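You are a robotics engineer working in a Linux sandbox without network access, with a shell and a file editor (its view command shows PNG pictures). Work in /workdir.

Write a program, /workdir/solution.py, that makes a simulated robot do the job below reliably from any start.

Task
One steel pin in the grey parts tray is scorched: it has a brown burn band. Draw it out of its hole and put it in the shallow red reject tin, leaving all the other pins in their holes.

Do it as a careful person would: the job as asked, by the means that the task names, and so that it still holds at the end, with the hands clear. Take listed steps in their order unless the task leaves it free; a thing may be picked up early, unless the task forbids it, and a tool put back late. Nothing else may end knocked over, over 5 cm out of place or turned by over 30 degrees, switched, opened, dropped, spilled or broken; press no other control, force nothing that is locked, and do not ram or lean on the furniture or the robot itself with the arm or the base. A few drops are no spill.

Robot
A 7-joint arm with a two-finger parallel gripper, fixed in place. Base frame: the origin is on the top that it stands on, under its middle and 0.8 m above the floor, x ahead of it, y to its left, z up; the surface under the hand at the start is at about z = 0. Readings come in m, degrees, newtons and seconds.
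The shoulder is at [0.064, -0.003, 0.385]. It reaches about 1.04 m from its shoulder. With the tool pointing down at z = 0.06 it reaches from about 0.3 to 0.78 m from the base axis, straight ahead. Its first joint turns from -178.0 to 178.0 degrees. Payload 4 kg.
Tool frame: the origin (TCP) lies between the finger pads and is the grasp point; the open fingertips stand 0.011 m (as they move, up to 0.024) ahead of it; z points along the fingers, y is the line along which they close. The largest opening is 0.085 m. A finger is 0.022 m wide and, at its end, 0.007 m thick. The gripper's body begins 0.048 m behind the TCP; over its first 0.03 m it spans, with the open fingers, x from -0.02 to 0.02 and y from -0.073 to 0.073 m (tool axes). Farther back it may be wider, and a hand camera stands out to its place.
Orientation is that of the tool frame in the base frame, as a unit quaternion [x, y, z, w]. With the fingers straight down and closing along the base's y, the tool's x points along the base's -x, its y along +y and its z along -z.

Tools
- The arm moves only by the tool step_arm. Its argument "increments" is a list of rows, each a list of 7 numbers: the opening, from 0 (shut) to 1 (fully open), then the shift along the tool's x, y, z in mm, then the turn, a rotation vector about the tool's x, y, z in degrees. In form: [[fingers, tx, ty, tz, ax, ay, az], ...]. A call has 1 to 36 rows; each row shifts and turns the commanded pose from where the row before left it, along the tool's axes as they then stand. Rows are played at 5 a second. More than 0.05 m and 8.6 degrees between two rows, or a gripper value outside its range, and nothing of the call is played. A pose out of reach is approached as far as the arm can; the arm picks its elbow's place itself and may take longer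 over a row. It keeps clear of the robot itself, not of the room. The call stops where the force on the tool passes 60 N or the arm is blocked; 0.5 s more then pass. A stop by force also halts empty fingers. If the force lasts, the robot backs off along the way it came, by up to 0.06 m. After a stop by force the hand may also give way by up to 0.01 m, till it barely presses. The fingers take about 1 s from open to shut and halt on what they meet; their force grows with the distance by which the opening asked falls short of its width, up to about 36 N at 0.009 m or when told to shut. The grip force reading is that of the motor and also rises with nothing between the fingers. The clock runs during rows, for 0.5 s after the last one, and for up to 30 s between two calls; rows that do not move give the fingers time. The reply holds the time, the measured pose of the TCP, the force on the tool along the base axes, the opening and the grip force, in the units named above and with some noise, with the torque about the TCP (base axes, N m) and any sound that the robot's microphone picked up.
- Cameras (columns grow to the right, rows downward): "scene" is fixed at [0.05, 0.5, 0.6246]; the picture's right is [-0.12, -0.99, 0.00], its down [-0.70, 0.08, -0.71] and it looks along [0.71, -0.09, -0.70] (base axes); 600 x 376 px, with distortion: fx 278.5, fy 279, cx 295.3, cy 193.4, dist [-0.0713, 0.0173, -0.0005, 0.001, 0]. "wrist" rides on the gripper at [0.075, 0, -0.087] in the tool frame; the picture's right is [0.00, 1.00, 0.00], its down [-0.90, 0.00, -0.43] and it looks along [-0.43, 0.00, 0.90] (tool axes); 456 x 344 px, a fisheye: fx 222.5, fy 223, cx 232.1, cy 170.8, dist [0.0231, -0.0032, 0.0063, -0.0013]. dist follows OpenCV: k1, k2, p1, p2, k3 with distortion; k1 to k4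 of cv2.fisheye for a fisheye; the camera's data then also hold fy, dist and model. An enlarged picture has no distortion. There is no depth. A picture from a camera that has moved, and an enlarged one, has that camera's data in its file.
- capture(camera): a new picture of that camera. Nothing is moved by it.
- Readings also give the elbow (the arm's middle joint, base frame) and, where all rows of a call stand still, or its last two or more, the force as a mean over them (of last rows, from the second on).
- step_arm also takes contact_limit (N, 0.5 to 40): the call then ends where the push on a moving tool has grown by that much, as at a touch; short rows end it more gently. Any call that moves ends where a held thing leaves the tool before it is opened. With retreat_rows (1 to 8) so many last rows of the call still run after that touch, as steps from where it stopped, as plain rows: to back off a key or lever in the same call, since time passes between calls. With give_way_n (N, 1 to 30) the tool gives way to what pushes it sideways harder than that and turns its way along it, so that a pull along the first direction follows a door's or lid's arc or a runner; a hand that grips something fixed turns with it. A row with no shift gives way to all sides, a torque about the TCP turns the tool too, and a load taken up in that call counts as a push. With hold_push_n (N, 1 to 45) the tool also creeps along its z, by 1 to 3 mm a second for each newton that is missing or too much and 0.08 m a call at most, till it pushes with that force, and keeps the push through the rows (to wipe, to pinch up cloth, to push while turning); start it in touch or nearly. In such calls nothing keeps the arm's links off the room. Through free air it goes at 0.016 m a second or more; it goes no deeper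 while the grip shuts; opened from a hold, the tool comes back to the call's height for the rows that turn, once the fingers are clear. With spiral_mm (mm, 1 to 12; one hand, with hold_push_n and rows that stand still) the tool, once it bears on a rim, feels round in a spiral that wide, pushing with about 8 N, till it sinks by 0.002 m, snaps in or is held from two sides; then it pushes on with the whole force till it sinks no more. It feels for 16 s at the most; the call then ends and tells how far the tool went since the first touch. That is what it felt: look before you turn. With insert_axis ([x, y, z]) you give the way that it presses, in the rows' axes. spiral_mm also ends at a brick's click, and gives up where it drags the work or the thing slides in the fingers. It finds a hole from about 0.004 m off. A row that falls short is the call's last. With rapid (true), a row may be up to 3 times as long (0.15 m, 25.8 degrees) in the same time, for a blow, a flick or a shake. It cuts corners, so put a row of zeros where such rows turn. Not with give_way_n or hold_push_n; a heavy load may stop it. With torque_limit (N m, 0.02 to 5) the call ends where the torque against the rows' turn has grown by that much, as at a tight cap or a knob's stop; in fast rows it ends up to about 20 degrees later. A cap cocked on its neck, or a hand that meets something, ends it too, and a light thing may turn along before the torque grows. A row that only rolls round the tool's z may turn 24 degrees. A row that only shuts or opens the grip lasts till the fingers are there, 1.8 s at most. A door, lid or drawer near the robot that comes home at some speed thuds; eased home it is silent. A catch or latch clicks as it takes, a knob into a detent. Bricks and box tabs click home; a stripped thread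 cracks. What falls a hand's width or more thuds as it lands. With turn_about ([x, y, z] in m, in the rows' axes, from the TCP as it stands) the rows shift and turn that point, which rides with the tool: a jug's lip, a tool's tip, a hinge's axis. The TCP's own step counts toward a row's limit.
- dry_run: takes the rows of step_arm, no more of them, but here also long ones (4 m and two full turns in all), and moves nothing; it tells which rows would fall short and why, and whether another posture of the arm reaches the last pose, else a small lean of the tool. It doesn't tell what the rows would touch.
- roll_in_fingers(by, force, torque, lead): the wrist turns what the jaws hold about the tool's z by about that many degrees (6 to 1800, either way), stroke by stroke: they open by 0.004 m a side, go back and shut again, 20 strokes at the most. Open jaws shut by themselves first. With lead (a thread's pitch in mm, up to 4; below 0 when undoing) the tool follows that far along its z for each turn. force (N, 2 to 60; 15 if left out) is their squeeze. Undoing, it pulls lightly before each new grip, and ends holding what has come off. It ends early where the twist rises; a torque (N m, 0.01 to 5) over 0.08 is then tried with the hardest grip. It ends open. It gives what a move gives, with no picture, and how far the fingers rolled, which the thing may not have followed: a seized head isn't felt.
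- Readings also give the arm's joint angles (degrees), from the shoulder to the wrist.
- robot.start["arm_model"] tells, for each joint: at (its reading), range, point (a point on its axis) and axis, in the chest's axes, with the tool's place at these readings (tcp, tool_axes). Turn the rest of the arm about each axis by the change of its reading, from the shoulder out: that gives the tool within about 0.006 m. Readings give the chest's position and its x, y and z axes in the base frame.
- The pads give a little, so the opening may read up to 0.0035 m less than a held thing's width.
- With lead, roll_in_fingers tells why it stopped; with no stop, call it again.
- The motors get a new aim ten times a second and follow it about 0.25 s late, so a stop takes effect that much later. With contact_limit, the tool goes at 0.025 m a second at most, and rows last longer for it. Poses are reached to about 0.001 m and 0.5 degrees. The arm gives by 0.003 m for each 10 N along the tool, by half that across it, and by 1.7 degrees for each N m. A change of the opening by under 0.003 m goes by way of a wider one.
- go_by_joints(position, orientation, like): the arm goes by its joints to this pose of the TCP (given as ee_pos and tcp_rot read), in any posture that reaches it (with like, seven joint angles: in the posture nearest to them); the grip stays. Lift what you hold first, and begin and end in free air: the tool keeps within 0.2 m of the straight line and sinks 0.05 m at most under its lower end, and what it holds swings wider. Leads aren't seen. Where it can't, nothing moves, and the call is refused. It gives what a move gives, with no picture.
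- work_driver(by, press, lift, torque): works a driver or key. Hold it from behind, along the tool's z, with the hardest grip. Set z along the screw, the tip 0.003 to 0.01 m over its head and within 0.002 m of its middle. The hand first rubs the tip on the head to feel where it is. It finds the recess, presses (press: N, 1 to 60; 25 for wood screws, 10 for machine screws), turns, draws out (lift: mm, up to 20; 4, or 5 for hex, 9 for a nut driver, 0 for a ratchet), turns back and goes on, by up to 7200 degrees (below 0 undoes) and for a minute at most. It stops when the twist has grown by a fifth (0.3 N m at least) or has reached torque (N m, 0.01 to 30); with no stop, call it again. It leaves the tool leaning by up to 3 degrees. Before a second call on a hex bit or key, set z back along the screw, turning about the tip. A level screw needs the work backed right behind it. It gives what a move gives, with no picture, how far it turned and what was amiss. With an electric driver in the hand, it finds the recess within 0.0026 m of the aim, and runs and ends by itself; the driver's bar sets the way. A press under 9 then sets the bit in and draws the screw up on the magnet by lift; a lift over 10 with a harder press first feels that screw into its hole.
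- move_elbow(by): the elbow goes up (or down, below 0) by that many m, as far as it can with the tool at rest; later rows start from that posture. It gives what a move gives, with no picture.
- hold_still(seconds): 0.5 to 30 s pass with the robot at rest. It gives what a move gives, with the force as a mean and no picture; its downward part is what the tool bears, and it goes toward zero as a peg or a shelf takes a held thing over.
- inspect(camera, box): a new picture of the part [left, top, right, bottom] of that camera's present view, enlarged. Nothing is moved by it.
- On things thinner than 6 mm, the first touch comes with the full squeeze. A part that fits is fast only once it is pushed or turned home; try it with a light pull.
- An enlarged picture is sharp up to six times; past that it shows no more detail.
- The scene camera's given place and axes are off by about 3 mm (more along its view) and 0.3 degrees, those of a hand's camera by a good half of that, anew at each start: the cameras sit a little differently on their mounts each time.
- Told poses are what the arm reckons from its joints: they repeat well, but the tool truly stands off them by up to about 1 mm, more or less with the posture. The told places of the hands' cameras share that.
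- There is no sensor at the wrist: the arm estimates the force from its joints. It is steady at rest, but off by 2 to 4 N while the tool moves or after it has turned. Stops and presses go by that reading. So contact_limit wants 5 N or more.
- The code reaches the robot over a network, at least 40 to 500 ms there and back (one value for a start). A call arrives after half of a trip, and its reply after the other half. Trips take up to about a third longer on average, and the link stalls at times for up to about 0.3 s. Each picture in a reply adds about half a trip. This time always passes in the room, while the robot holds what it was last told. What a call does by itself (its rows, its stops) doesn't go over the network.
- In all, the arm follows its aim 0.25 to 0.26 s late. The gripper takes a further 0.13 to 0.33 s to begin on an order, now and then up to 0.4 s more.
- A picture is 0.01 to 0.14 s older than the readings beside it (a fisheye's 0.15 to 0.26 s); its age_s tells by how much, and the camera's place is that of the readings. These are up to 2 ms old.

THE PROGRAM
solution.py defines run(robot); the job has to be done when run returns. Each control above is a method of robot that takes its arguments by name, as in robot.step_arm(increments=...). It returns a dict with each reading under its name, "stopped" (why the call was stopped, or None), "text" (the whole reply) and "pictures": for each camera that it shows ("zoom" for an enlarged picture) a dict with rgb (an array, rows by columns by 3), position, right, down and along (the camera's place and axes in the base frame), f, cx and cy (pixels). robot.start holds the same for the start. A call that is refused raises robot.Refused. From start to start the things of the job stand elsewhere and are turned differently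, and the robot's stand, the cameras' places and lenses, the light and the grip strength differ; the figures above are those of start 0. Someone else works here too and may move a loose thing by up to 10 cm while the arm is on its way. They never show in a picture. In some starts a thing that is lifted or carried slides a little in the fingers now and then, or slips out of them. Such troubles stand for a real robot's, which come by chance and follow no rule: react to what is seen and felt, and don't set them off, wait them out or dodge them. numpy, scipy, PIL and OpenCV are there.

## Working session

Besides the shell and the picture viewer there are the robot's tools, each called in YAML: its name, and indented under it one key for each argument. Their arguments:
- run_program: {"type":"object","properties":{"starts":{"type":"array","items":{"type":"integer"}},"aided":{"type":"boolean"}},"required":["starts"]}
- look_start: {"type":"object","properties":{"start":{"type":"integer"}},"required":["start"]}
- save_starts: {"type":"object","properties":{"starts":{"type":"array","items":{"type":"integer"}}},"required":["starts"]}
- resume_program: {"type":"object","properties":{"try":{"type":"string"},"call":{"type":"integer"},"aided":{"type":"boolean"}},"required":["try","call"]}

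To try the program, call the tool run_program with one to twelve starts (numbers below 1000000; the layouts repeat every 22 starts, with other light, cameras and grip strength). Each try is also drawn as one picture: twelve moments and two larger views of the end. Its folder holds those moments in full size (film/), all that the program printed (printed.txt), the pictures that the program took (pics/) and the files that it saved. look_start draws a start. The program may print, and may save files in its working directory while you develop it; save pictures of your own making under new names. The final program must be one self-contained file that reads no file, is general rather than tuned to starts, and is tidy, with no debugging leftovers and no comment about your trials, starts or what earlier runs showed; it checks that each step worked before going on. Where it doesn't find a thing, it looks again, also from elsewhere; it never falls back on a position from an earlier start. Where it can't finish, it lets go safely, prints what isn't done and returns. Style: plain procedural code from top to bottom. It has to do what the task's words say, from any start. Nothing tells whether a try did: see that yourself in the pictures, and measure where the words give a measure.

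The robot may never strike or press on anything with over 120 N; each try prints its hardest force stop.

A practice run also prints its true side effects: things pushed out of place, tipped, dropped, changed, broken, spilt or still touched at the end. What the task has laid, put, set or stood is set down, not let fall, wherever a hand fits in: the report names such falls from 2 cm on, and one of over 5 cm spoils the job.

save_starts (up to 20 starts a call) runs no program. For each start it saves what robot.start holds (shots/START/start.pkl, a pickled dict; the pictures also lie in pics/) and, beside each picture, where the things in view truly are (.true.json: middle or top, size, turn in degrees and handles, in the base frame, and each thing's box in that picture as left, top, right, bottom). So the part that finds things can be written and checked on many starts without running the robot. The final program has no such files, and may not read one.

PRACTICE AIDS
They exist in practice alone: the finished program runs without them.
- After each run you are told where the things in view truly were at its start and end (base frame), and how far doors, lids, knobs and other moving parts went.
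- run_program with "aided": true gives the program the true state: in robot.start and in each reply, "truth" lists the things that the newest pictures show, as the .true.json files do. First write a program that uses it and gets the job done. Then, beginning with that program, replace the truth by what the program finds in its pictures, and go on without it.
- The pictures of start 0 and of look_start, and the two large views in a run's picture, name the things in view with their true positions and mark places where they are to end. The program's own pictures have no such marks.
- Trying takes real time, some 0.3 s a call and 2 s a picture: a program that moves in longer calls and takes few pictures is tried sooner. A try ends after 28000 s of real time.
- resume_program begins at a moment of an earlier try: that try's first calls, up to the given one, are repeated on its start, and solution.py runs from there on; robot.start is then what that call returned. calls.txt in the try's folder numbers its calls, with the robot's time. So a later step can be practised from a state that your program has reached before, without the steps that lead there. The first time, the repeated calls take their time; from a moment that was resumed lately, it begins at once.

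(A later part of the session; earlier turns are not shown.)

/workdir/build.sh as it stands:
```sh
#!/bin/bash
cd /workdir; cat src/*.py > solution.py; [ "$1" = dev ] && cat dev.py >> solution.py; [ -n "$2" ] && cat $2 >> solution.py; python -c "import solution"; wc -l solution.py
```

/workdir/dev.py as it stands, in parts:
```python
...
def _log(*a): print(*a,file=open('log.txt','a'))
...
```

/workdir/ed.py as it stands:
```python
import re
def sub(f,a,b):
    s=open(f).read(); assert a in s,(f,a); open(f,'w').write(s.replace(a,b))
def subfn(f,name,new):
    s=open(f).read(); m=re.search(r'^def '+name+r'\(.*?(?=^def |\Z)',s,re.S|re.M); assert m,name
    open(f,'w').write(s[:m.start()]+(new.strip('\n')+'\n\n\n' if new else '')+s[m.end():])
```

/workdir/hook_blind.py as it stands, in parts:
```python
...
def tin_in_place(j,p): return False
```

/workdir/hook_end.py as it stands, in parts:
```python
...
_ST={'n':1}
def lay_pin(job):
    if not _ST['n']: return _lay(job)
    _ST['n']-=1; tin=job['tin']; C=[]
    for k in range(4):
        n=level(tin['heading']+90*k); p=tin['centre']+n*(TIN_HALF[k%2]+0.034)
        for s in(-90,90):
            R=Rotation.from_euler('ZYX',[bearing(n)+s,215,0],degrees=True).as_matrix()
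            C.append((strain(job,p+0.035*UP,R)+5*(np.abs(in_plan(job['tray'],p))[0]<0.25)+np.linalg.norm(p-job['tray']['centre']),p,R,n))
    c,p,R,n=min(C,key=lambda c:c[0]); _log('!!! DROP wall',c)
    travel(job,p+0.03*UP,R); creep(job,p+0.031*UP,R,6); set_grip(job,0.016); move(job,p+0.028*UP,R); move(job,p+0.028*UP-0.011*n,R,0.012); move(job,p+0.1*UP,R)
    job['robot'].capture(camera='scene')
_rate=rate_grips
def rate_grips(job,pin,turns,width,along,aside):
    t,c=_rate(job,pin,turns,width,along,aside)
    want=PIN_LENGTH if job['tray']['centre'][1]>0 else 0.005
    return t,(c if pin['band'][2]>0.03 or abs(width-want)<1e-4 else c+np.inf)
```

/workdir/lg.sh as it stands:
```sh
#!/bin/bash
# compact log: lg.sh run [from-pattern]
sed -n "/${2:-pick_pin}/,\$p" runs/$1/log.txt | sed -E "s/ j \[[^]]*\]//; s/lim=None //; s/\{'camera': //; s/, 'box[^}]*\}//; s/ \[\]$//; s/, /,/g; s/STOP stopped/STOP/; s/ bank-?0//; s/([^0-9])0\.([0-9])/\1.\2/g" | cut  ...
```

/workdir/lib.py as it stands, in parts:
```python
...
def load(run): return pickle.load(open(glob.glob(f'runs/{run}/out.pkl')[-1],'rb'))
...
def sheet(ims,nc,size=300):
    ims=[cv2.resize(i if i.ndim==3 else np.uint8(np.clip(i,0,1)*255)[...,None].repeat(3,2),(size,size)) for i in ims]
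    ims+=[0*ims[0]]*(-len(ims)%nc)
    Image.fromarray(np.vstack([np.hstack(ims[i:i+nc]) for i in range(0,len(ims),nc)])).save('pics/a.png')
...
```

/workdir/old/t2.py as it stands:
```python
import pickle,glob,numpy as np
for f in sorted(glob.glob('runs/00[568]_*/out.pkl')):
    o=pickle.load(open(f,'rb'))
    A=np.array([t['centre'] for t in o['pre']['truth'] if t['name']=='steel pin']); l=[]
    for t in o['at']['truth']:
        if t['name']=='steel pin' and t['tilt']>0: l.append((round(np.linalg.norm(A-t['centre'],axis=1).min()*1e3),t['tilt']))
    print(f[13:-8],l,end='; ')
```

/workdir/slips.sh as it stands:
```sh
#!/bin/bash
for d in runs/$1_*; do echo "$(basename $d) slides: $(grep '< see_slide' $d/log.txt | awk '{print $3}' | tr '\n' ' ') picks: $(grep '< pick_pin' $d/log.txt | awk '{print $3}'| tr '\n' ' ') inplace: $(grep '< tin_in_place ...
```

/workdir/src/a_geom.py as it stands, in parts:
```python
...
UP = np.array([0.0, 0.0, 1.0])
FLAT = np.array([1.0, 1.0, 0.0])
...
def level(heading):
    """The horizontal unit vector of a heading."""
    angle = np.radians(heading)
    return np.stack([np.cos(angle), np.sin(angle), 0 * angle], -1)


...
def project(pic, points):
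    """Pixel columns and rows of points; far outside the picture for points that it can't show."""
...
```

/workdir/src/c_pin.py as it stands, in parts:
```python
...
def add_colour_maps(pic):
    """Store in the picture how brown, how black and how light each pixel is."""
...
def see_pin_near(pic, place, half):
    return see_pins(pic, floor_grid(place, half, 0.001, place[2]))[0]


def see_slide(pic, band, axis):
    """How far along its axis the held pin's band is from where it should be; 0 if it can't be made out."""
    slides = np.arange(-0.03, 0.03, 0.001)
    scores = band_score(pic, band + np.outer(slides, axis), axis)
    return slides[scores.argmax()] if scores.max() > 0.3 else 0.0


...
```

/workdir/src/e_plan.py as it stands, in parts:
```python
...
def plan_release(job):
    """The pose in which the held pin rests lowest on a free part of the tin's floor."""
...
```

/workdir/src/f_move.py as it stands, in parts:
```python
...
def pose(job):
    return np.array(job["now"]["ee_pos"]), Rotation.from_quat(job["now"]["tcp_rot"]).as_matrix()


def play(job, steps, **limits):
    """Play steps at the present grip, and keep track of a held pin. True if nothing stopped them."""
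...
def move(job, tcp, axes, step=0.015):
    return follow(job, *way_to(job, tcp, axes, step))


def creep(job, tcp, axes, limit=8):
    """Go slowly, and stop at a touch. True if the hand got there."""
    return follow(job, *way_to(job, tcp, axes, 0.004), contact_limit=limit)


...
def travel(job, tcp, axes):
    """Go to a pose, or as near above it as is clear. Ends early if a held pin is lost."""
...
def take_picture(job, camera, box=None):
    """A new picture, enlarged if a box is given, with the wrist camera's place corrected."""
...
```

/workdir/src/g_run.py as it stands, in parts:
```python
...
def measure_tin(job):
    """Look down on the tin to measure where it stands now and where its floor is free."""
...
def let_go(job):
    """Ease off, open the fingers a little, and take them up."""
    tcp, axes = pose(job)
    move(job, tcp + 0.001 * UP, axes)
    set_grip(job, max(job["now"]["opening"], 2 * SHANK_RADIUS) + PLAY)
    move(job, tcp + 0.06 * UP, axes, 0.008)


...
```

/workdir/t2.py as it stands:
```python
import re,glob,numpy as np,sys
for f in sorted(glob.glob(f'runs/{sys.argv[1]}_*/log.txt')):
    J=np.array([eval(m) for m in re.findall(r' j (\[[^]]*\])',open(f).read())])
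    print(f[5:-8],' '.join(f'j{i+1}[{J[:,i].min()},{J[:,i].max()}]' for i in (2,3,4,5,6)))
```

```bash
cd /workdir && ./slips.sh 019; python t2.py 019; cat > tf.py <<'E'
import re,glob,numpy as np,sys
R=[]
for f in sorted(glob.glob(f'runs/{sys.argv[1]}_*/log.txt')):
    F=[(round(np.linalg.norm(eval(m[2])),1),m[1]) for m in re.finditer(r'#(\d+) t=.* F (\[[^]]*\])',open(f).read())]
    R.append(f'{f[5:-8].replace("_start",":")} {max(F)[0]}@{max(F)[1]}')
print(', '.join(R))
E
python tf.py '01[4-9]'; cat > t1.py <<'E'
from lib import *
ims=[]
for s in (44,59):
    o=load(f'019_start{s}'); ks=[k for k in o if k.isdigit()][-12:]
    P=np.array([0.501,0.614,0.0585] if s==44 else [.614,-.551,.0585])
    for k in ks:
        p=add_colour_maps(o[k]['pic']); r=see_pin_near(p,P,0.015)
        im=cv2.resize(p['rgb'],(250,250)); u=project(p,P)/[456,344]*250; cv2.circle(im,tuple(np.int32(u).tolist()),12,(0,255,0),1); cv2.putText(im,f"{k} {r['score']:.2f}",(3,14),0,0.5,(0,255,255),1); ims.append(im)
sheet(ims,6,250)
E
python t1.py
```

```text
019_start44 slides:  picks:  inplace:  tri:  tray: 57 19 57 36 50 51 53 08 55 49 50  reach: 0 
019_start49 slides:  picks:  inplace:  tri:  tray: 53 32 52 13 52 17 52 06 52 18 44  reach: 0 
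019_start52 slides:  picks:  inplace:  tri:  tray: 74 15 74 19 74 20 74 09 75 06 49  reach: 0 
019_start59 slides:  picks:  inplace:  tri:  tray: 48 39 47 48 48 68 48 12 48 47 67  reach: 0 
019_start62 slides:  picks:  inplace:  tri:  tray: 28 07 29 46 28 61 29 10 29 65 58  reach: 0 
019_start63 slides:  picks:  inplace:  tri:  tray: 61 31 61 22 61 26 61 08 61 33 41  reach: 0 
019_start44 j3[-30,50] j4[26,108] j5[-25,38] j6[20,94] j7[-105,125]
019_start49 j3[-59,14] j4[25,111] j5[0,72] j6[46,89] j7[-130,120]
019_start52 j3[-33,45] j4[30,86] j5[-38,34] j6[28,88] j7[-108,122]
019_start59 j3[-59,21] j4[23,86] j5[-2,68] j6[30,88] j7[-128,102]
019_start62 j3[-33,52] j4[27,95] j5[-34,27] j6[20,88] j7[-104,125]
019_start63 j3[-44,37] j4[27,95] j5[-14,53] j6[25,90] j7[-118,114]
014:400 7.2@27, 014:401 4.3@37, 014:402 3.7@42, 014:403 3.9@29, 014:404 4.9@24, 014:405 4.4@15, 014:406 7.6@39, 014:407 5.6@9, 014:408 4.8@42, 014:409 2.3@6, 014:410 6.8@24, 014:418 5.3@46, 015:1 7.2@9, 015:11 9.8@130, 015:12 4.9@9, 015:20 6.0@35, 015:3 5.0@6, 015:4 4.9@67, 016:13 7.3@33, 016:14 5.3@25, 016:15 5.4@6, 016:16 4.2@32, 016:17 6.3@30, 016:18 5.0@33, 017:5 4.7@68, 017:6 6.3@86, 017:7 6.1@6, 017:9 4.4@70, 018:27 4.4@61, 018:28 6.9@71, 018:29 4.5@6, 018:31 6.1@68, 018:42 5.8@45, 019:44 2.4@36, 019:49 3.8@23, 019:52 4.6@8, 019:59 4.4@44, 019:62 5.1@15, 019:63 5.8@25
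```

View /workdir/pics/a.png

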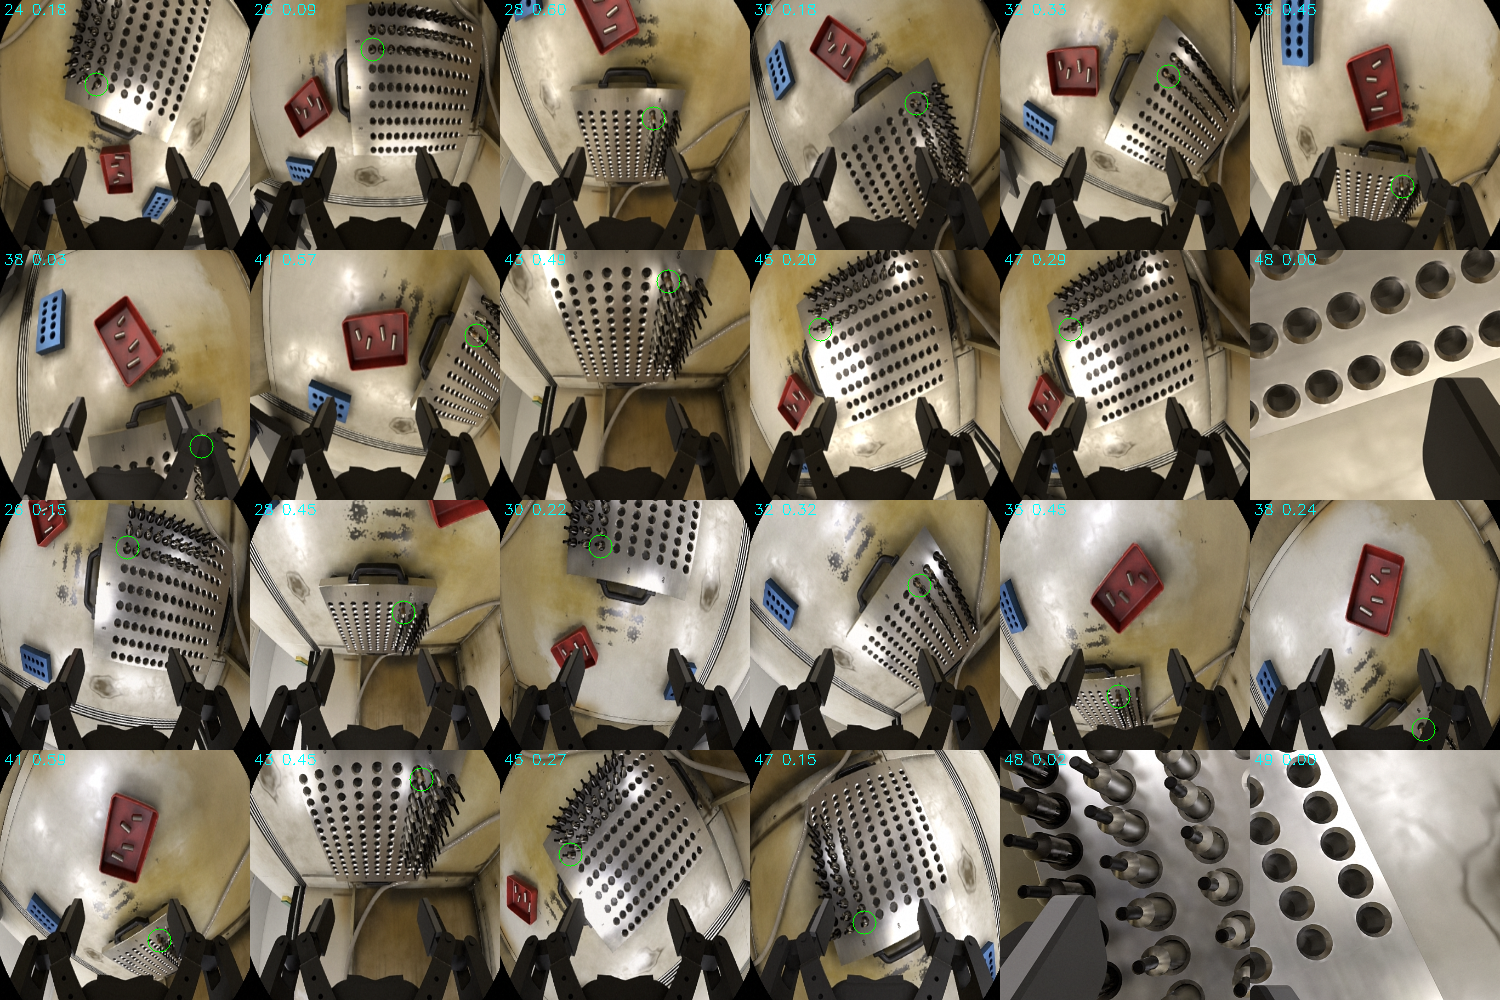

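```bash
cd /workdir && python - <<'E'
from ed import *
A,C,P,M,G=('src/%s.py'%n for n in('a_geom','c_pin','e_plan','f_move','g_run'))
subfn(G,'lay_pin','''
def lay_pin(job):
    """Carry the pin over the tin, check on both, lower it until it touches, and let go. Ends early if it is lost."""
    for look in range(6):
        tcp, axes = plan_release(job)
        travel(job, tcp, axes)
        if not job["held"]:
            return
        pic, (here, turned), (band, axis, width) = take_picture(job, "wrist"), pose(job), job["held"]
        slide = see_slide(pic, here + turned @ band, turned @ axis)
        job["held"] = band + slide * axis, axis, width
        if look < 3 and not tin_in_place(job, pic):
            measure_tin(job)
        elif look >= 3 or abs(slide) < 0.005:
            creep(job, tcp - 0.001 * UP, axes, 6)
            if pose(job)[0][2] < tcp[2] + 0.02:
                let_go(job)
        if not job["held"]:
            return
    raise RuntimeError("it couldn't be lowered into the tin")
''')
E
grep -h -o "STOP .*" runs/*/log.txt | sed -E 's/row [0-9]+/row N/; s/[0-9.]+/N/g' | cut -c1-200 | sort | uniq -c | sort -rn | head; cat > hook_lose.py <<'E'

_lay=lay_pin
_ST={'n':1}
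def lay_pin(job):
    if not _ST['n']: return _lay(job)
    _ST['n']-=1; tcp,R=pose(job); d=level(job['tray']['heading']); s=level(job['tray']['heading']+90)
    # scrape the pin out of the fingers on the tray's top
    p=tcp+0.07*d-0.05*s; move(job,p,R); move(job,p*FLAT+0.08*UP,R,0.004)
    _log('!!! DROP')
    job['grip']=0.0113; play(job,np.zeros((3,6))); job['grip']=0; play(job,np.zeros((3,6)))
    move(job,tcp,R); move(job,tcp+0.04*s,R); move(job,(tcp+0.04*s)*FLAT+0.07*UP,R,0.005)
    move(job,(tcp+0.04*s)*FLAT+0.07*UP+0.085*d,R,0.004)
    move(job,pose(job)[0]+0.06*UP,R)
    raise RuntimeError('test')
E
./build.sh dev hook_lose.py
```

```text
     37 STOP stopped in row N: the force on the tool changed by as much as was asked; the commanded pose now lies on the row's line, as far along as the tool got 
966 solution.py
```

run_program:
  starts: [65]
  aided: true

```text
start 65: the program ran to its end; ended at 75 s after 37 calls; force stops 0; side effects: none; picture: runs/020_start65/film.png
truly, at the start (base frame, m): scorched pin middle [0.501, 0.614, 0.056], turned 57.0 degrees; reject tin middle [0.176, 0.588, 0.018], turned -133.0 degrees; pin rack middle [0.23, 0.315, 0.013], turned 0.0 degrees
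truly, at the end (base frame, m): scorched pin middle [0.489, 0.663, 0.046], turned 110.0 degrees; reject tin middle [0.176, 0.588, 0.018], turned -133.0 degrees; steel pin middle [0.505, 0.648, 0.056], turned 44.0 degrees; steel pin middle [0.505, 0.679, 0.056], turned 36.0 degrees; steel pin middle [0.525, 0.648, 0.056], turned 83.0 degrees; steel pin middle [0.526, 0.68, 0.056], turned 73.0 degrees; steel pin middle [0.525, 0.616, 0.056], turned 93.0 degrees; steel pin middle [0.545, 0.648, 0.056], turned 120.0 degrees; steel pin middle [0.545, 0.68, 0.056], turned 110.0 degrees; steel pin middle [0.546, 0.616, 0.056], turned 130.0 degrees; steel pin middle [0.566, 0.648, 0.056], turned 157.0 degrees; steel pin middle [0.565, 0.68, 0.056], turned 147.0 degrees; steel pin middle [0.566, 0.616, 0.056], turned 167.0 degrees; steel pin middle [0.586, 0.648, 0.056], turned -166.0 degrees; steel pin middle [0.586, 0.68, 0.056], turned -176.0 degrees; steel pin middle [0.586, 0.616, 0.056], turned -156.0 degrees
Not done: the scorched pin wasn't seen to end in the reject tin; test.
```

```bash
cd /workdir && ls && ls src && cat build.sh && wc -l src/*.py && ./lg.sh 020_start65 DROP | head -50
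```

```text
aided1.py
aided_drop.py
build.sh
cal.pkl
cam.py
dev.py
ed.py
ev.sh
fp.sh
hook_blind.py
hook_drop.py
hook_end.py
hook_lose.py
hook_stir.py
hook_tin.py
hook_wall.py
lg.sh
lib.py
lib0.py
mkcal.py
mm.py
mo.py
old
pics
runs
shots
slips.sh
solution.py
src
start0
t.py
t1.py
t2.py
t3.py
t4.py
t5.py
t6.py
t7.py
tc.py
tf.py
tp.out
tp.py
tplan.py
tplan2.py
tplan3.py
tt.out
tt.py
vp.py
a_geom.py
b_see.py
c_pin.py
d_cal.py
e_plan.py
f_move.py
g_run.py
#!/bin/bash
cd /workdir; cat src/*.py > solution.py; [ "$1" = dev ] && cat dev.py >> solution.py; [ -n "$2" ] && cat $2 >> solution.py; python -c "import solution"; wc -l solution.py
  131 src/a_geom.py
   78 src/b_see.py
  128 src/c_pin.py
   11 src/d_cal.py
  178 src/e_plan.py
  130 src/f_move.py
  247 src/g_run.py
  903 total
!!! DROP
  #26 t=51.8 rows=3 [.4504,.5643,.0848] R(h0 lean35) F [.5,-.7,.9] op .0116 3.0  
  #27 t=53.4 rows=3 [.4504,.5643,.0848] R(h0 lean35) F [.4,-.9,1.2] op .0116 32.9  
  #28 t=55.4 rows=6 [.3783,.6109,.0979] R(h0 lean35) F [1.8,.7,.4] op .0116 32.2  
  #29 t=56.8 rows=3 [.3784,.6528,.1035] R(h0 lean35) F [.6,.3,-.6] op .0116 32.9  
  #30 t=58.8 rows=7 [.3792,.6527,.0705] R(h0 lean35) F [-.2,-.7,-.7] op .0116 33.6  
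  #31 t=63.9 rows=22 [.446,.6597,.0717] R(h1 lean33 bank1) F [-18.8,-1.4,6.2] op .0116 33.2  
  #32 t=65.3 rows=4 [.4612,.6535,.1299] R(h0 lean36) F [.8,-.9,-1.2] op .0116 32.7  
> withdraw ()
  #33 t=68.8 rows=27 lim=6 [.4614,.654,.0838] R(h0 lean37) F [.5,.1,.4] op .0116 33.2 STOP in row 15: the force on the tool changed by as much as was asked; the commanded
  #34 t=69.7 rows=1 [.4612,.6538,.084] R(h0 lean37) F [.3,.4,-.2] op .0116 32.6  
  #35 t=71.3 rows=3 [.4616,.6538,.0847] R(h0 lean37) F [-.1,1.3,.9] op .0209 .1  
  #36 t=73.5 rows=8 [.4611,.6536,.1436] R(h0 lean37) F [1.5,.9,-1.1] op .0209 .0  
  #37 t=74.6 rows=2 [.4613,.6536,.1595] R(h0 lean37) F [1.3,1.1,-.2] op .0209 .0  
cpu 12.362853648
```

```bash
cd /workdir && cat src/f_move.py src/g_run.py
```

```text
# ---------------------------------------------------------------- moving and looking

def pose(job):
    return np.array(job["now"]["ee_pos"]), Rotation.from_quat(job["now"]["tcp_rot"]).as_matrix()


def play(job, steps, **limits):
    """Play steps at the present grip, and keep track of a held pin. True if nothing stopped them."""
    rows = [[float(v) for v in (job["grip"] / WIDE, *step)] for step in steps]
    for first in range(0, len(rows), 36):
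        job["now"] = job["robot"].step_arm(increments=rows[first:first + 36], **limits)
        if job["held"]:
            job["pin_near"], (band, axis, width) = pose(job)[0] * FLAT, job["held"]
            if job["now"]["opening"] < 0.001:
                job["held"] = None
            elif job["now"]["opening"] < width - 0.004:
                # It has slid through the fingers, which now hold its tip.
                job["held"] = band - PIN_END * axis, axis, 2 * TIP_RADIUS
        if job["now"]["stopped"]:
            return False
    return True


def set_grip(job, opening):
    if opening != job["grip"]:
        job["grip"], job["held"] = opening, None
        play(job, np.zeros((3, 6)))


def way_to(job, tcp, axes, step, per_step=1):
    """Poses on a line from the present one, rolling the way round that the last joint allows."""
    here, turned = pose(job)
    joint = job["now"]["joint angles"][6]
    turn = (roll_of(tcp, axes) - joint - wrap(roll_of(here, turned) - joint)
            + wrap(bearing(tcp - SHOULDER) - bearing(here - SHOULDER)))
    swing = angle_between(turned[:, 2], axes[:, 2])
    count = int(max(np.linalg.norm(tcp - here) / step, (abs(turn) + 1.2 * swing) / 8)) + 1
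    t = np.linspace(0, 1, count * per_step + 1)
    pointing = unit(turned[:, 2] + np.outer(t, axes[:, 2] - turned[:, 2]))
    return here + np.outer(t, tcp - here), hand_axes(heading_of(turned) + t * turn, pointing)


def follow(job, places, turns, **limits):
    """Go through poses, of which the first is the present one. True if the hand got to the last."""
    back = np.swapaxes(turns[:-1], 1, 2)
    shifts = (back @ np.diff(places, axis=0)[..., None])[..., 0]
    rolls = Rotation.from_matrix(back @ turns[1:]).as_rotvec(degrees=True)
    played = play(job, np.hstack([1000 * shifts, rolls]), **limits)
    return played and np.linalg.norm(pose(job)[0] - places[-1]) < 0.004


def move(job, tcp, axes, step=0.015):
    return follow(job, *way_to(job, tcp, axes, step))


def creep(job, tcp, axes, limit=8):
    """Go slowly, and stop at a touch. True if the hand got there."""
    return follow(job, *way_to(job, tcp, axes, 0.004), contact_limit=limit)


def clear_height(job, tcp, axes):
    """The lowest height, from a pose up, at which the hand and a held pin pass over the tray, pins and tin."""
    outline = hand_outline(job["now"]["opening"])
    if job["held"]:
        band, axis, _ = job["held"]
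        outline = np.vstack([outline, pin_outline(band - 0.01 * axis, axis)])
    points = placed(outline, tcp, axes)
    # Once it has left its hole and the hand, the scorched pin may stand on end anywhere.
    stray = PIN_LENGTH if job["hole"] is not None and not job["held"] else 0
    tops = np.maximum(pins_height(job, points, 0.005), ground_height(job, points, 0.015) + stray).clip(min=TIN_RIM)
    return tcp[..., 2] + np.maximum((tops + 0.007 - points[..., 2]).max(-1), 0)


def travel(job, tcp, axes):
    """Go to a pose, or as near above it as is clear. Ends early if a held pin is lost."""
    carrying = job["held"] is not None
    places, turns = way_to(job, tcp, axes, 0.015 if carrying else 0.025, per_step=6)
    heights, ticks = clear_height(job, places, turns), np.arange(len(places)) / 6
    places, turns = places[::6], turns[::6]
    # Each row keeps the height that the way needs up to its neighbours, and ramps toward greater ones.
    places[:, 2] = (heights - 0.03 * np.maximum(np.abs(ticks[::6, None] - ticks) - 1, 0)).max(1)
    if places[0, 2] > pose(job)[0][2] + 0.002:
        arrived = move(job, places[0], turns[0])
    else:
        places[0], arrived = pose(job)[0], True
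    if arrived and follow(job, places, turns) and places[-1, 2] > heights[-1] + 0.002:
        move(job, tcp * FLAT + heights[-1] * UP, axes)
    if job["now"]["stopped"] and (job["held"] or not carrying):
        raise RuntimeError(f"the arm was stopped on its way ({job['now']['stopped']})")


def aim_camera(job, target, sights, distance, turns=None):
    """Bring the wrist camera to see a place past the fingers, as nearly along one of the sights as it can."""
    turns = hand_turns(job, 10) if turns is None else turns
    middle = np.array([-0.24, 0, 1])
    rays = unit(middle + grid([-0.1, 0, 0.15], np.linspace(-0.45, 0.45, 7), [0]).reshape(-1, 3))
    lines = rays @ np.swapaxes(turns, 1, 2)
    tcps = target - distance * lines - (turns @ CAMERA)[:, None]
    here, turned = pose(job)
    cost = (np.min([angle_between(lines, sight) for sight in sights], 0)
            + (1.2 if len(turns) > 1 else 0.2) * angle_between(rays, middle)
            + 60 * strain(job, tcps, turns[:, None])
            + 0.08 * np.abs(roll_of(tcps, turns[:, None]) - roll_of(here, turned)))
    turn, ray = np.unravel_index(cost.argmin(), cost.shape)
    travel(job, tcps[turn, ray], turns[turn])


def take_picture(job, camera, box=None):
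    """A new picture, enlarged if a box is given, with the wrist camera's place corrected."""
    if box is None:
        pic = dict(job["robot"].capture(camera=camera)["pictures"][camera])
    else:
        pic = dict(job["robot"].inspect(camera=camera, box=box)["pictures"]["zoom"])
    if camera == "wrist":
        pic["position"] = pic["position"] + job["camera_offset"] * pose(job)[1][:, 1]
    return add_colour_maps(pic)


def close_up(job, target, half):
    """An enlarged wrist picture of a place."""
    first = job["robot"].start
    lens, (tcp, axes) = first["pictures"]["wrist"], pose(job)
    # The camera rides with the tool, so its first picture tells where any point of the tool's frame shows.
    point = first["ee_pos"] + Rotation.from_quat(first["tcp_rot"]).apply((target - tcp) @ axes)
    size = np.array(lens["rgb"].shape[1::-1])
    reach = min(half * lens["f"] / np.linalg.norm(point - lens["position"]), size.min() / 2)
    middle = np.clip(project(lens, point), reach, size - reach)
    return take_picture(job, "wrist", [int(v) for v in (*(middle - reach), *(middle + reach))])


# ---------------------------------------------------------------- the steps of the job

def survey(job):
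    """Find the tray and the tin roughly; turn the hand and look again until both are seen."""
    pics = job["robot"].start["pictures"].values()
    for roll in (None, 130, 45, -45, -130):
        if roll is not None:
            place = pose(job)[0] if job["tin"] is None else 0.8 * job["tin"]["centre"] + 0.3 * UP
            move(job, place, hand_axes(bearing(place - SHOULDER) + roll - 180, -UP))
            pics = [take_picture(job, camera) for camera in ("scene", "wrist")]
        tray = max((see_tray(pic) for pic in pics), key=lambda fit: fit["score"])
        if tray["score"] > 0.18:
            job["tray"] = tray
        for pic in pics:
            tin = see_tin(pic, 0 * UP, 1.0, 0.002)
            if tin and tin["misfit"] < 0.01:
                job["tin"] = tin
        if job["tray"] and job["tin"]:
            return
    raise RuntimeError("the reject tin wasn't found" if job["tray"] else "the parts tray wasn't found")


def measure_tray(job):
    """Look at the tray from its near side until two looks agree on it."""
    for distance in (0.28, 0.30, 0.34, 0.26):
        centre, heading = job["tray"]["centre"], job["tray"]["heading"]
        aim_camera(job, centre - 0.07 * level(heading) + TRAY_TOP * UP, [downward(heading, 40)], distance)
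        tray = see_tray(take_picture(job, "wrist"))
        if tray["score"] > 0.2:
            job["tray"] = tray
            if np.linalg.norm(tray["centre"] - centre) < 0.045:
                return
    raise RuntimeError("the parts tray couldn't be measured")


def measure_tin(job):
    """Look down on the tin to measure where it stands now and where its floor is free."""
    for distance in (0.22, 0.24, 0.3, 0.36, 0.26):
        centre = job["tin"]["centre"]
        heading = bearing(centre - 0.6 * job["tray"]["centre"])
        lead = 0.07 if job["held"] else 0.025
        aim_camera(job, centre - lead * level(heading) + TIN_RIM * UP, [downward(heading, 22)], distance)
        pic = take_picture(job, "wrist")
        tin = see_tin(pic, centre, 0.3, 0.001)
        if tin and tin["misfit"] < 0.007:
            job["tin"] = dict(tin, clutter=see_clutter(pic, tin))
            if np.linalg.norm(tin["centre"] - centre) < 0.03:
                return
        else:
            fits = [fit for fit in (tin, see_tin(take_picture(job, "scene"), centre, 0.3, 0.002)) if fit]
            job["tin"] = min(fits, key=lambda fit: fit["misfit"], default=job["tin"])
    raise RuntimeError("the reject tin couldn't be measured")


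def measure_pin(job, spot):
    """Confirm a likely match in two close-ups from different places. Gives the pin's pose, or None."""
    first = close_up(job, spot, 0.05)
    fit = see_pin_near(first, spot, 0.02)
    if fit["score"] < 0.35:
        return None
    sight, axes = unit(spot - first["position"]), pose(job)[1]
    aim_camera(job, spot, [sight + 0.42 * axes[:, 1], sight - 0.42 * axes[:, 1]], 0.19, axes[None])
    second = close_up(job, spot, 0.06)
    pin = triangulate_pin([first, second], [fit, see_pin_near(second, spot, 0.04)])
    apart = angle_between(pin["band"] - first["position"], pin["band"] - second["position"])
    return pin if pin["score"] > 0.38 and apart > 8 else None


def find_pin(job):
    """Search for the scorched pin, first where it is likely to be, then round the tray and the tin."""
    tray = job["tray"]
    edge = tray["centre"] - TRAY_HALF[0] * level(tray["heading"])
    for place in (job["pin_near"], edge, job["tin"]["centre"], tray["centre"]):
        points = floor_grid(place, 0.25, 0.001, 0.015)
        points[..., 2] += cv2.blur(ground_height(job, points, 0), (25, 25))
        for turn, tilt in ((0, 45), (180, 20), (-70, 30)):
            aim_camera(job, points[250, 250], [downward(tray["heading"] + turn, tilt)], 0.26)
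            for guess in see_pins(take_picture(job, "wrist"), points):
                pin = measure_pin(job, guess["spot"]) if guess["score"] > 0.25 else None
                if pin:
                    job["pin_near"] = pin["band"] * FLAT
                    return pin
    raise RuntimeError("the scorched pin wasn't found")


def lies_in_tin(job, pin):
    shank = pin["band"] + np.outer([PIN_FOOT, PIN_SHOULDER], pin["axis"])
    return (np.abs(in_plan(job["tin"], shank)) < TIN_HALF).all() and (shank[:, 2] < TIN_RIM).all()


def stands_in_hole(job, pin):
    offset = pin["band"] - nearest_hole(job["tray"], pin["band"]) - SEATED_BAND * UP
    return np.linalg.norm(offset[:2]) < 0.015 and abs(offset[2]) < 0.009 and angle_between(pin["axis"], UP) < 15


def reach_for_pin(job, pin):
    """Set the open fingers round the pin, after a last look from close by. True if they got there."""
    tcp, axes, width = plan_grip(job, pin)
    back = -0.04 * axes[:, 2]
    set_grip(job, width + PLAY)
    travel(job, tcp + back, axes)
    if not creep(job, tcp + back, axes):
        return False

    pic = close_up(job, pin["band"], 0.045)
    fit = see_pin_near(pic, pin["band"], 0.015)
    ray = np.linspace(pin["band"], pic["position"], 50)
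    if (ground_height(job, ray, SHANK_RADIUS) < ray[:, 2]).all():
        sight, expected = unit(fit["band"] - pic["position"]), pin["band"] - pic["position"]
        shift = sight * (expected @ sight) - expected
        if fit["score"] < 0.3 or np.linalg.norm(shift) > 0.01:
            return False
        tcp = tcp + axes[:, 1] * (shift @ axes[:, 1])
        creep(job, tcp + back, axes)

    if creep(job, tcp, axes):
        return True
    touched = pose(job)[0]
    return np.linalg.norm(touched - tcp) < 0.004 and move(job, touched + 0.002 * UP, axes)


def lift_pin(job, pin, seated):
    """Shut the fingers and draw the pin straight up; lower it again if it sticks or slides. True if it is held."""
    width = job["grip"] - PLAY
    set_grip(job, 0)
    tcp, axes = pose(job)
    if abs(job["now"]["opening"] - width) > 0.004:
        return False
    in_pads = np.array([1, 0, 1])
    axis = unit(pin["axis"] @ axes * (1 - in_pads if width > PIN_LENGTH / 2 else in_pads))
    job["held"] = (pin["band"] - tcp) @ axes * in_pads, axis, width
    if not seated:
        tcp = tcp + plan_draw_out(job, pin, tcp, axes)
        creep(job, tcp, axes)
    if creep(job, tcp + 0.035 * UP, axes, 15) and job["now"]["opening"] > width - 0.004:
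        if seated:
            travel(job, pose(job)[0] - 0.11 * level(job["tray"]["heading"]), axes)
        return job["held"] is not None
    if job["held"]:
        creep(job, tcp, axes, 6)
    return False


def pick_pin(job, pin):
    """Take the pin from its hole, or from where it has fallen. True if the hand then holds it."""
    seated = stands_in_hole(job, pin)
    if seated:
        job["hole"], pin["axis"] = pin["band"] * FLAT, UP
        job["tray"]["centre"] = job["tray"]["centre"] + job["hole"] - nearest_hole(job["tray"], job["hole"])
    elif pin["band"][2] < 2 * SHANK_RADIUS:
        pin["band"] = pin["band"] + pin["sight"] * (SHANK_RADIUS - pin["band"][2]) / pin["sight"][2]
        pin["axis"] = unit(pin["axis"] * FLAT)
    if reach_for_pin(job, pin):
        opening = job["grip"]
        if lift_pin(job, pin, seated):
            return True
        set_grip(job, opening)
    tcp, axes = pose(job)
    move(job, tcp - 0.04 * axes[:, 2], axes, 0.008)
    return False


def tin_in_place(job, pic):
    """Whether the red that shows round the hand still keeps within the tin's outline."""
    points = floor_grid(job["tin"]["centre"], 0.16, 0.002, TIN_RIM)
    red = sample(pic, redness(pic), points) > 0.5
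    inside = (np.abs(in_plan(job["tin"], points)) < TIN_HALF + 0.005).all(-1)
    return red[inside].mean() > 0.2 and red[~inside].sum() < 0.05 * red.sum()


def lay_pin(job):
    """Carry the pin over the tin, check on both, lower it until it touches, and let go. Ends early if it is lost."""
    for look in range(6):
        tcp, axes = plan_release(job)
        travel(job, tcp, axes)
        if not job["held"]:
            return
        pic, (here, turned), (band, axis, width) = take_picture(job, "wrist"), pose(job), job["held"]
        slide = see_slide(pic, here + turned @ band, turned @ axis)
        job["held"] = band + slide * axis, axis, width
        if look < 3 and not tin_in_place(job, pic):
            measure_tin(job)
        elif look >= 3 or abs(slide) < 0.005:
            creep(job, tcp - 0.001 * UP, axes, 6)
            if pose(job)[0][2] < tcp[2] + 0.02:
                let_go(job)
        if not job["held"]:
            return
    raise RuntimeError("it couldn't be lowered into the tin")


def let_go(job):
    """Ease off, open the fingers a little, and take them up."""
    tcp, axes = pose(job)
    move(job, tcp + 0.001 * UP, axes)
    set_grip(job, max(job["now"]["opening"], 2 * SHANK_RADIUS) + PLAY)
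    move(job, tcp + 0.06 * UP, axes, 0.008)


def withdraw(job):
    """Set down anything that is still between the fingers, and raise the hand clear of the work."""
    tcp, axes = pose(job)
    if job["held"]:
        creep(job, tcp * FLAT + SHUT_TIPS * UP, axes, 6)
        let_go(job)
    move(job, tcp * FLAT + max(tcp[2], 0.16) * UP, axes)


def reject_pin(job):
    """Look for the pin and move it, again and again, until it is seen lying in the tin."""
    for attempts_left in range(ATTEMPTS, -1, -1):
        set_grip(job, WIDE)
        measure_tin(job)
        pin = find_pin(job)
        if lies_in_tin(job, pin):
            return
        if not attempts_left:
            raise RuntimeError("it couldn't be gripped and carried")
        if pick_pin(job, pin):
            lay_pin(job)
        else:
            measure_tray(job)


def run(robot):
    job = {"robot": robot,
           "now": robot.start,      # the latest readings
           "grip": WIDE,            # the opening last asked for
           "camera_offset": 0.0,
           "tray": None,
           "tin": None,
           "hole": None,            # the scorched pin's hole
           "held": None,            # the band and axis of the pin in the hand, in the tool's axes
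           "pin_near": None}        # where to look for the pin first
    try:
        tcp, axes = pose(job)
        job["camera_offset"] = see_camera_offset(close_up(job, tcp, 0.055), tcp, axes)
        survey(job)
        measure_tray(job)
        job["pin_near"] = job["tray"]["centre"] - 0.1 * level(job["tray"]["heading"])
        reject_pin(job)
        print("Done: the scorched pin lies in the reject tin.")
    except (RuntimeError, robot.Refused) as trouble:
        print(f"Not done: the scorched pin wasn't seen to end in the reject tin; {trouble}.")
    withdraw(job)
```

```bash
cd /workdir && cat hook_lose.py; cat dev.py; cat lg.sh; ls runs | tail -8; grep -rh "left the tool\|leaves\|left the\|slipped\|lost" runs/*/printed.txt runs/*/calls.txt 2>/dev/null | cut -c1-300 | head -10; grep -rho "STOP.*" runs/*/printed.txt | sed 's/row [0-9]*/row N/' | sort | uniq -c
```

```text
_lay=lay_pin
_ST={'n':1}
def lay_pin(job):
    if not _ST['n']: return _lay(job)
    _ST['n']-=1; tcp,R=pose(job); d=level(job['tray']['heading']); s=level(job['tray']['heading']+90)
    # scrape the pin out of the fingers on the tray's top
    p=tcp+0.07*d-0.05*s; move(job,p,R); move(job,p*FLAT+0.08*UP,R,0.004)
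    _log('!!! DROP')
    job['grip']=0.0113; play(job,np.zeros((3,6))); job['grip']=0; play(job,np.zeros((3,6)))
    move(job,tcp,R); move(job,tcp+0.04*s,R); move(job,(tcp+0.04*s)*FLAT+0.07*UP,R,0.005)
    move(job,(tcp+0.04*s)*FLAT+0.07*UP+0.085*d,R,0.004)
    move(job,pose(job)[0]+0.06*UP,R)
    raise RuntimeError('test')


# ---- development hooks
import pickle as _pk, time as _tm
_OUT={}
def _log(*a): print(*a,file=open('log.txt','a'))
def _fmt(v):
        if 'rgb' in v: return '<pic>'
        if 'robot' in v: return ''
        return '{'+' '.join(f'{k}={_fmt(x)}' for k,x in v.items())+'}'
    if isinstance(v,np.ndarray):
        if v.shape==(3,3): return f'R(h{heading_of(v):.0f} lean{-np.degrees(np.arcsin(v[2,0])):.0f} bank{np.degrees(np.arcsin(v[2,1])):.0f})'
        return str(np.round(v,4).tolist()) if v.size<7 else f'<{v.shape}>'
    if isinstance(v,(list,tuple)): return '('+', '.join(_fmt(x) for x in v)+')'
    if isinstance(v,(float,np.floating)): return f'{v:.4f}'
    return str(v)
def _wrap(name,args=False):
    f=globals()[name]
    def g(*a,**k):
        if args: _log('>',name,_fmt(a))
        r=f(*a,**k)
        if r is not None or name=='plan_grip': _log('<',name,_fmt(r) if name!='see_pins' else _fmt(r[0])+str([round(x['score'],2) for x in r[1:]]))
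        return r
    globals()[name]=g
for _n in 'see_tray see_tin see_pins triangulate_pin see_camera_offset plan_grip plan_release tin_in_place lies_in_tin stands_in_hole see_slide'.split():
    if _n in globals(): _wrap(_n)
for _n in 'find_pin measure_tin measure_tray pick_pin lay_pin withdraw'.split():
    if _n in globals(): _wrap(_n,True)
class _Proxy:
    def __init__(s,r): s.r=r; s.start=r.start; s.Refused=r.Refused; s.last=r.start; s.n=0
    def __getattr__(s,name):
        def call(**k):
            r=getattr(s.r,name)(**k); s.n+=1
            if name in('capture','inspect'):
                key=f'{s.n:02d}'; T=r.get('truth',[])
                _OUT[key]=dict(pic=list(r['pictures'].values())[0],truth=T,r={k:v for k,v in s.last.items() if k!='pictures'})
                _log(f'  #{s.n}',name,k,[(t['name'][:3],t['centre'],t['yaw'],t['tilt']) for t in T if t['name'] in('scorched pin','reject tin')])
            else:
                s.last=r; known=('clock','ee_pos','tcp_rot','ft_force','wrist_torque','opening','gripper_force','joint','elbow','chest','stopped','mean')
                _log(f'  #{s.n} t={r["clock"]} rows={len(k.get("increments",[]))} lim={k.get("contact_limit")}',r['ee_pos'],_fmt(Rotation.from_quat(r['tcp_rot']).as_matrix()),'j',np.round(r['joint angles']).astype(int).tolist(),'F',r['ft_force'],'op',r['opening'],r['gripper_force'],'STOP '+r['stopped'] if r['stopped'] else '',[l for l in r['text'].split('\n') if not l.startswith(known)] or '')
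            return r
        return call
_run=run
def run(robot):
    for c,p in robot.start['pictures'].items(): _OUT[c]=dict(pic=p,truth=robot.start.get('truth',[]),r={k:v for k,v in robot.start.items() if k!='pictures'})
    t=_tm.process_time()
    try: _run(_Proxy(robot))
    finally: _pk.dump(_OUT,open('out.pkl','wb')); _log('cpu',_tm.process_time()-t)
#!/bin/bash
# compact log: lg.sh run [from-pattern]
sed -n "/${2:-pick_pin}/,\$p" runs/$1/log.txt | sed -E "s/ j \[[^]]*\]//; s/lim=None //; s/\{'camera': //; s/, 'box[^}]*\}//; s/ \[\]$//; s/, /,/g; s/STOP stopped/STOP/; s/ bank-?0//; s/([^0-9])0\.([0-9])/\1.\2/g" | cut -c1-170
018_start42
019_start44
019_start49
019_start52
019_start59
019_start62
019_start63
020_start65
```

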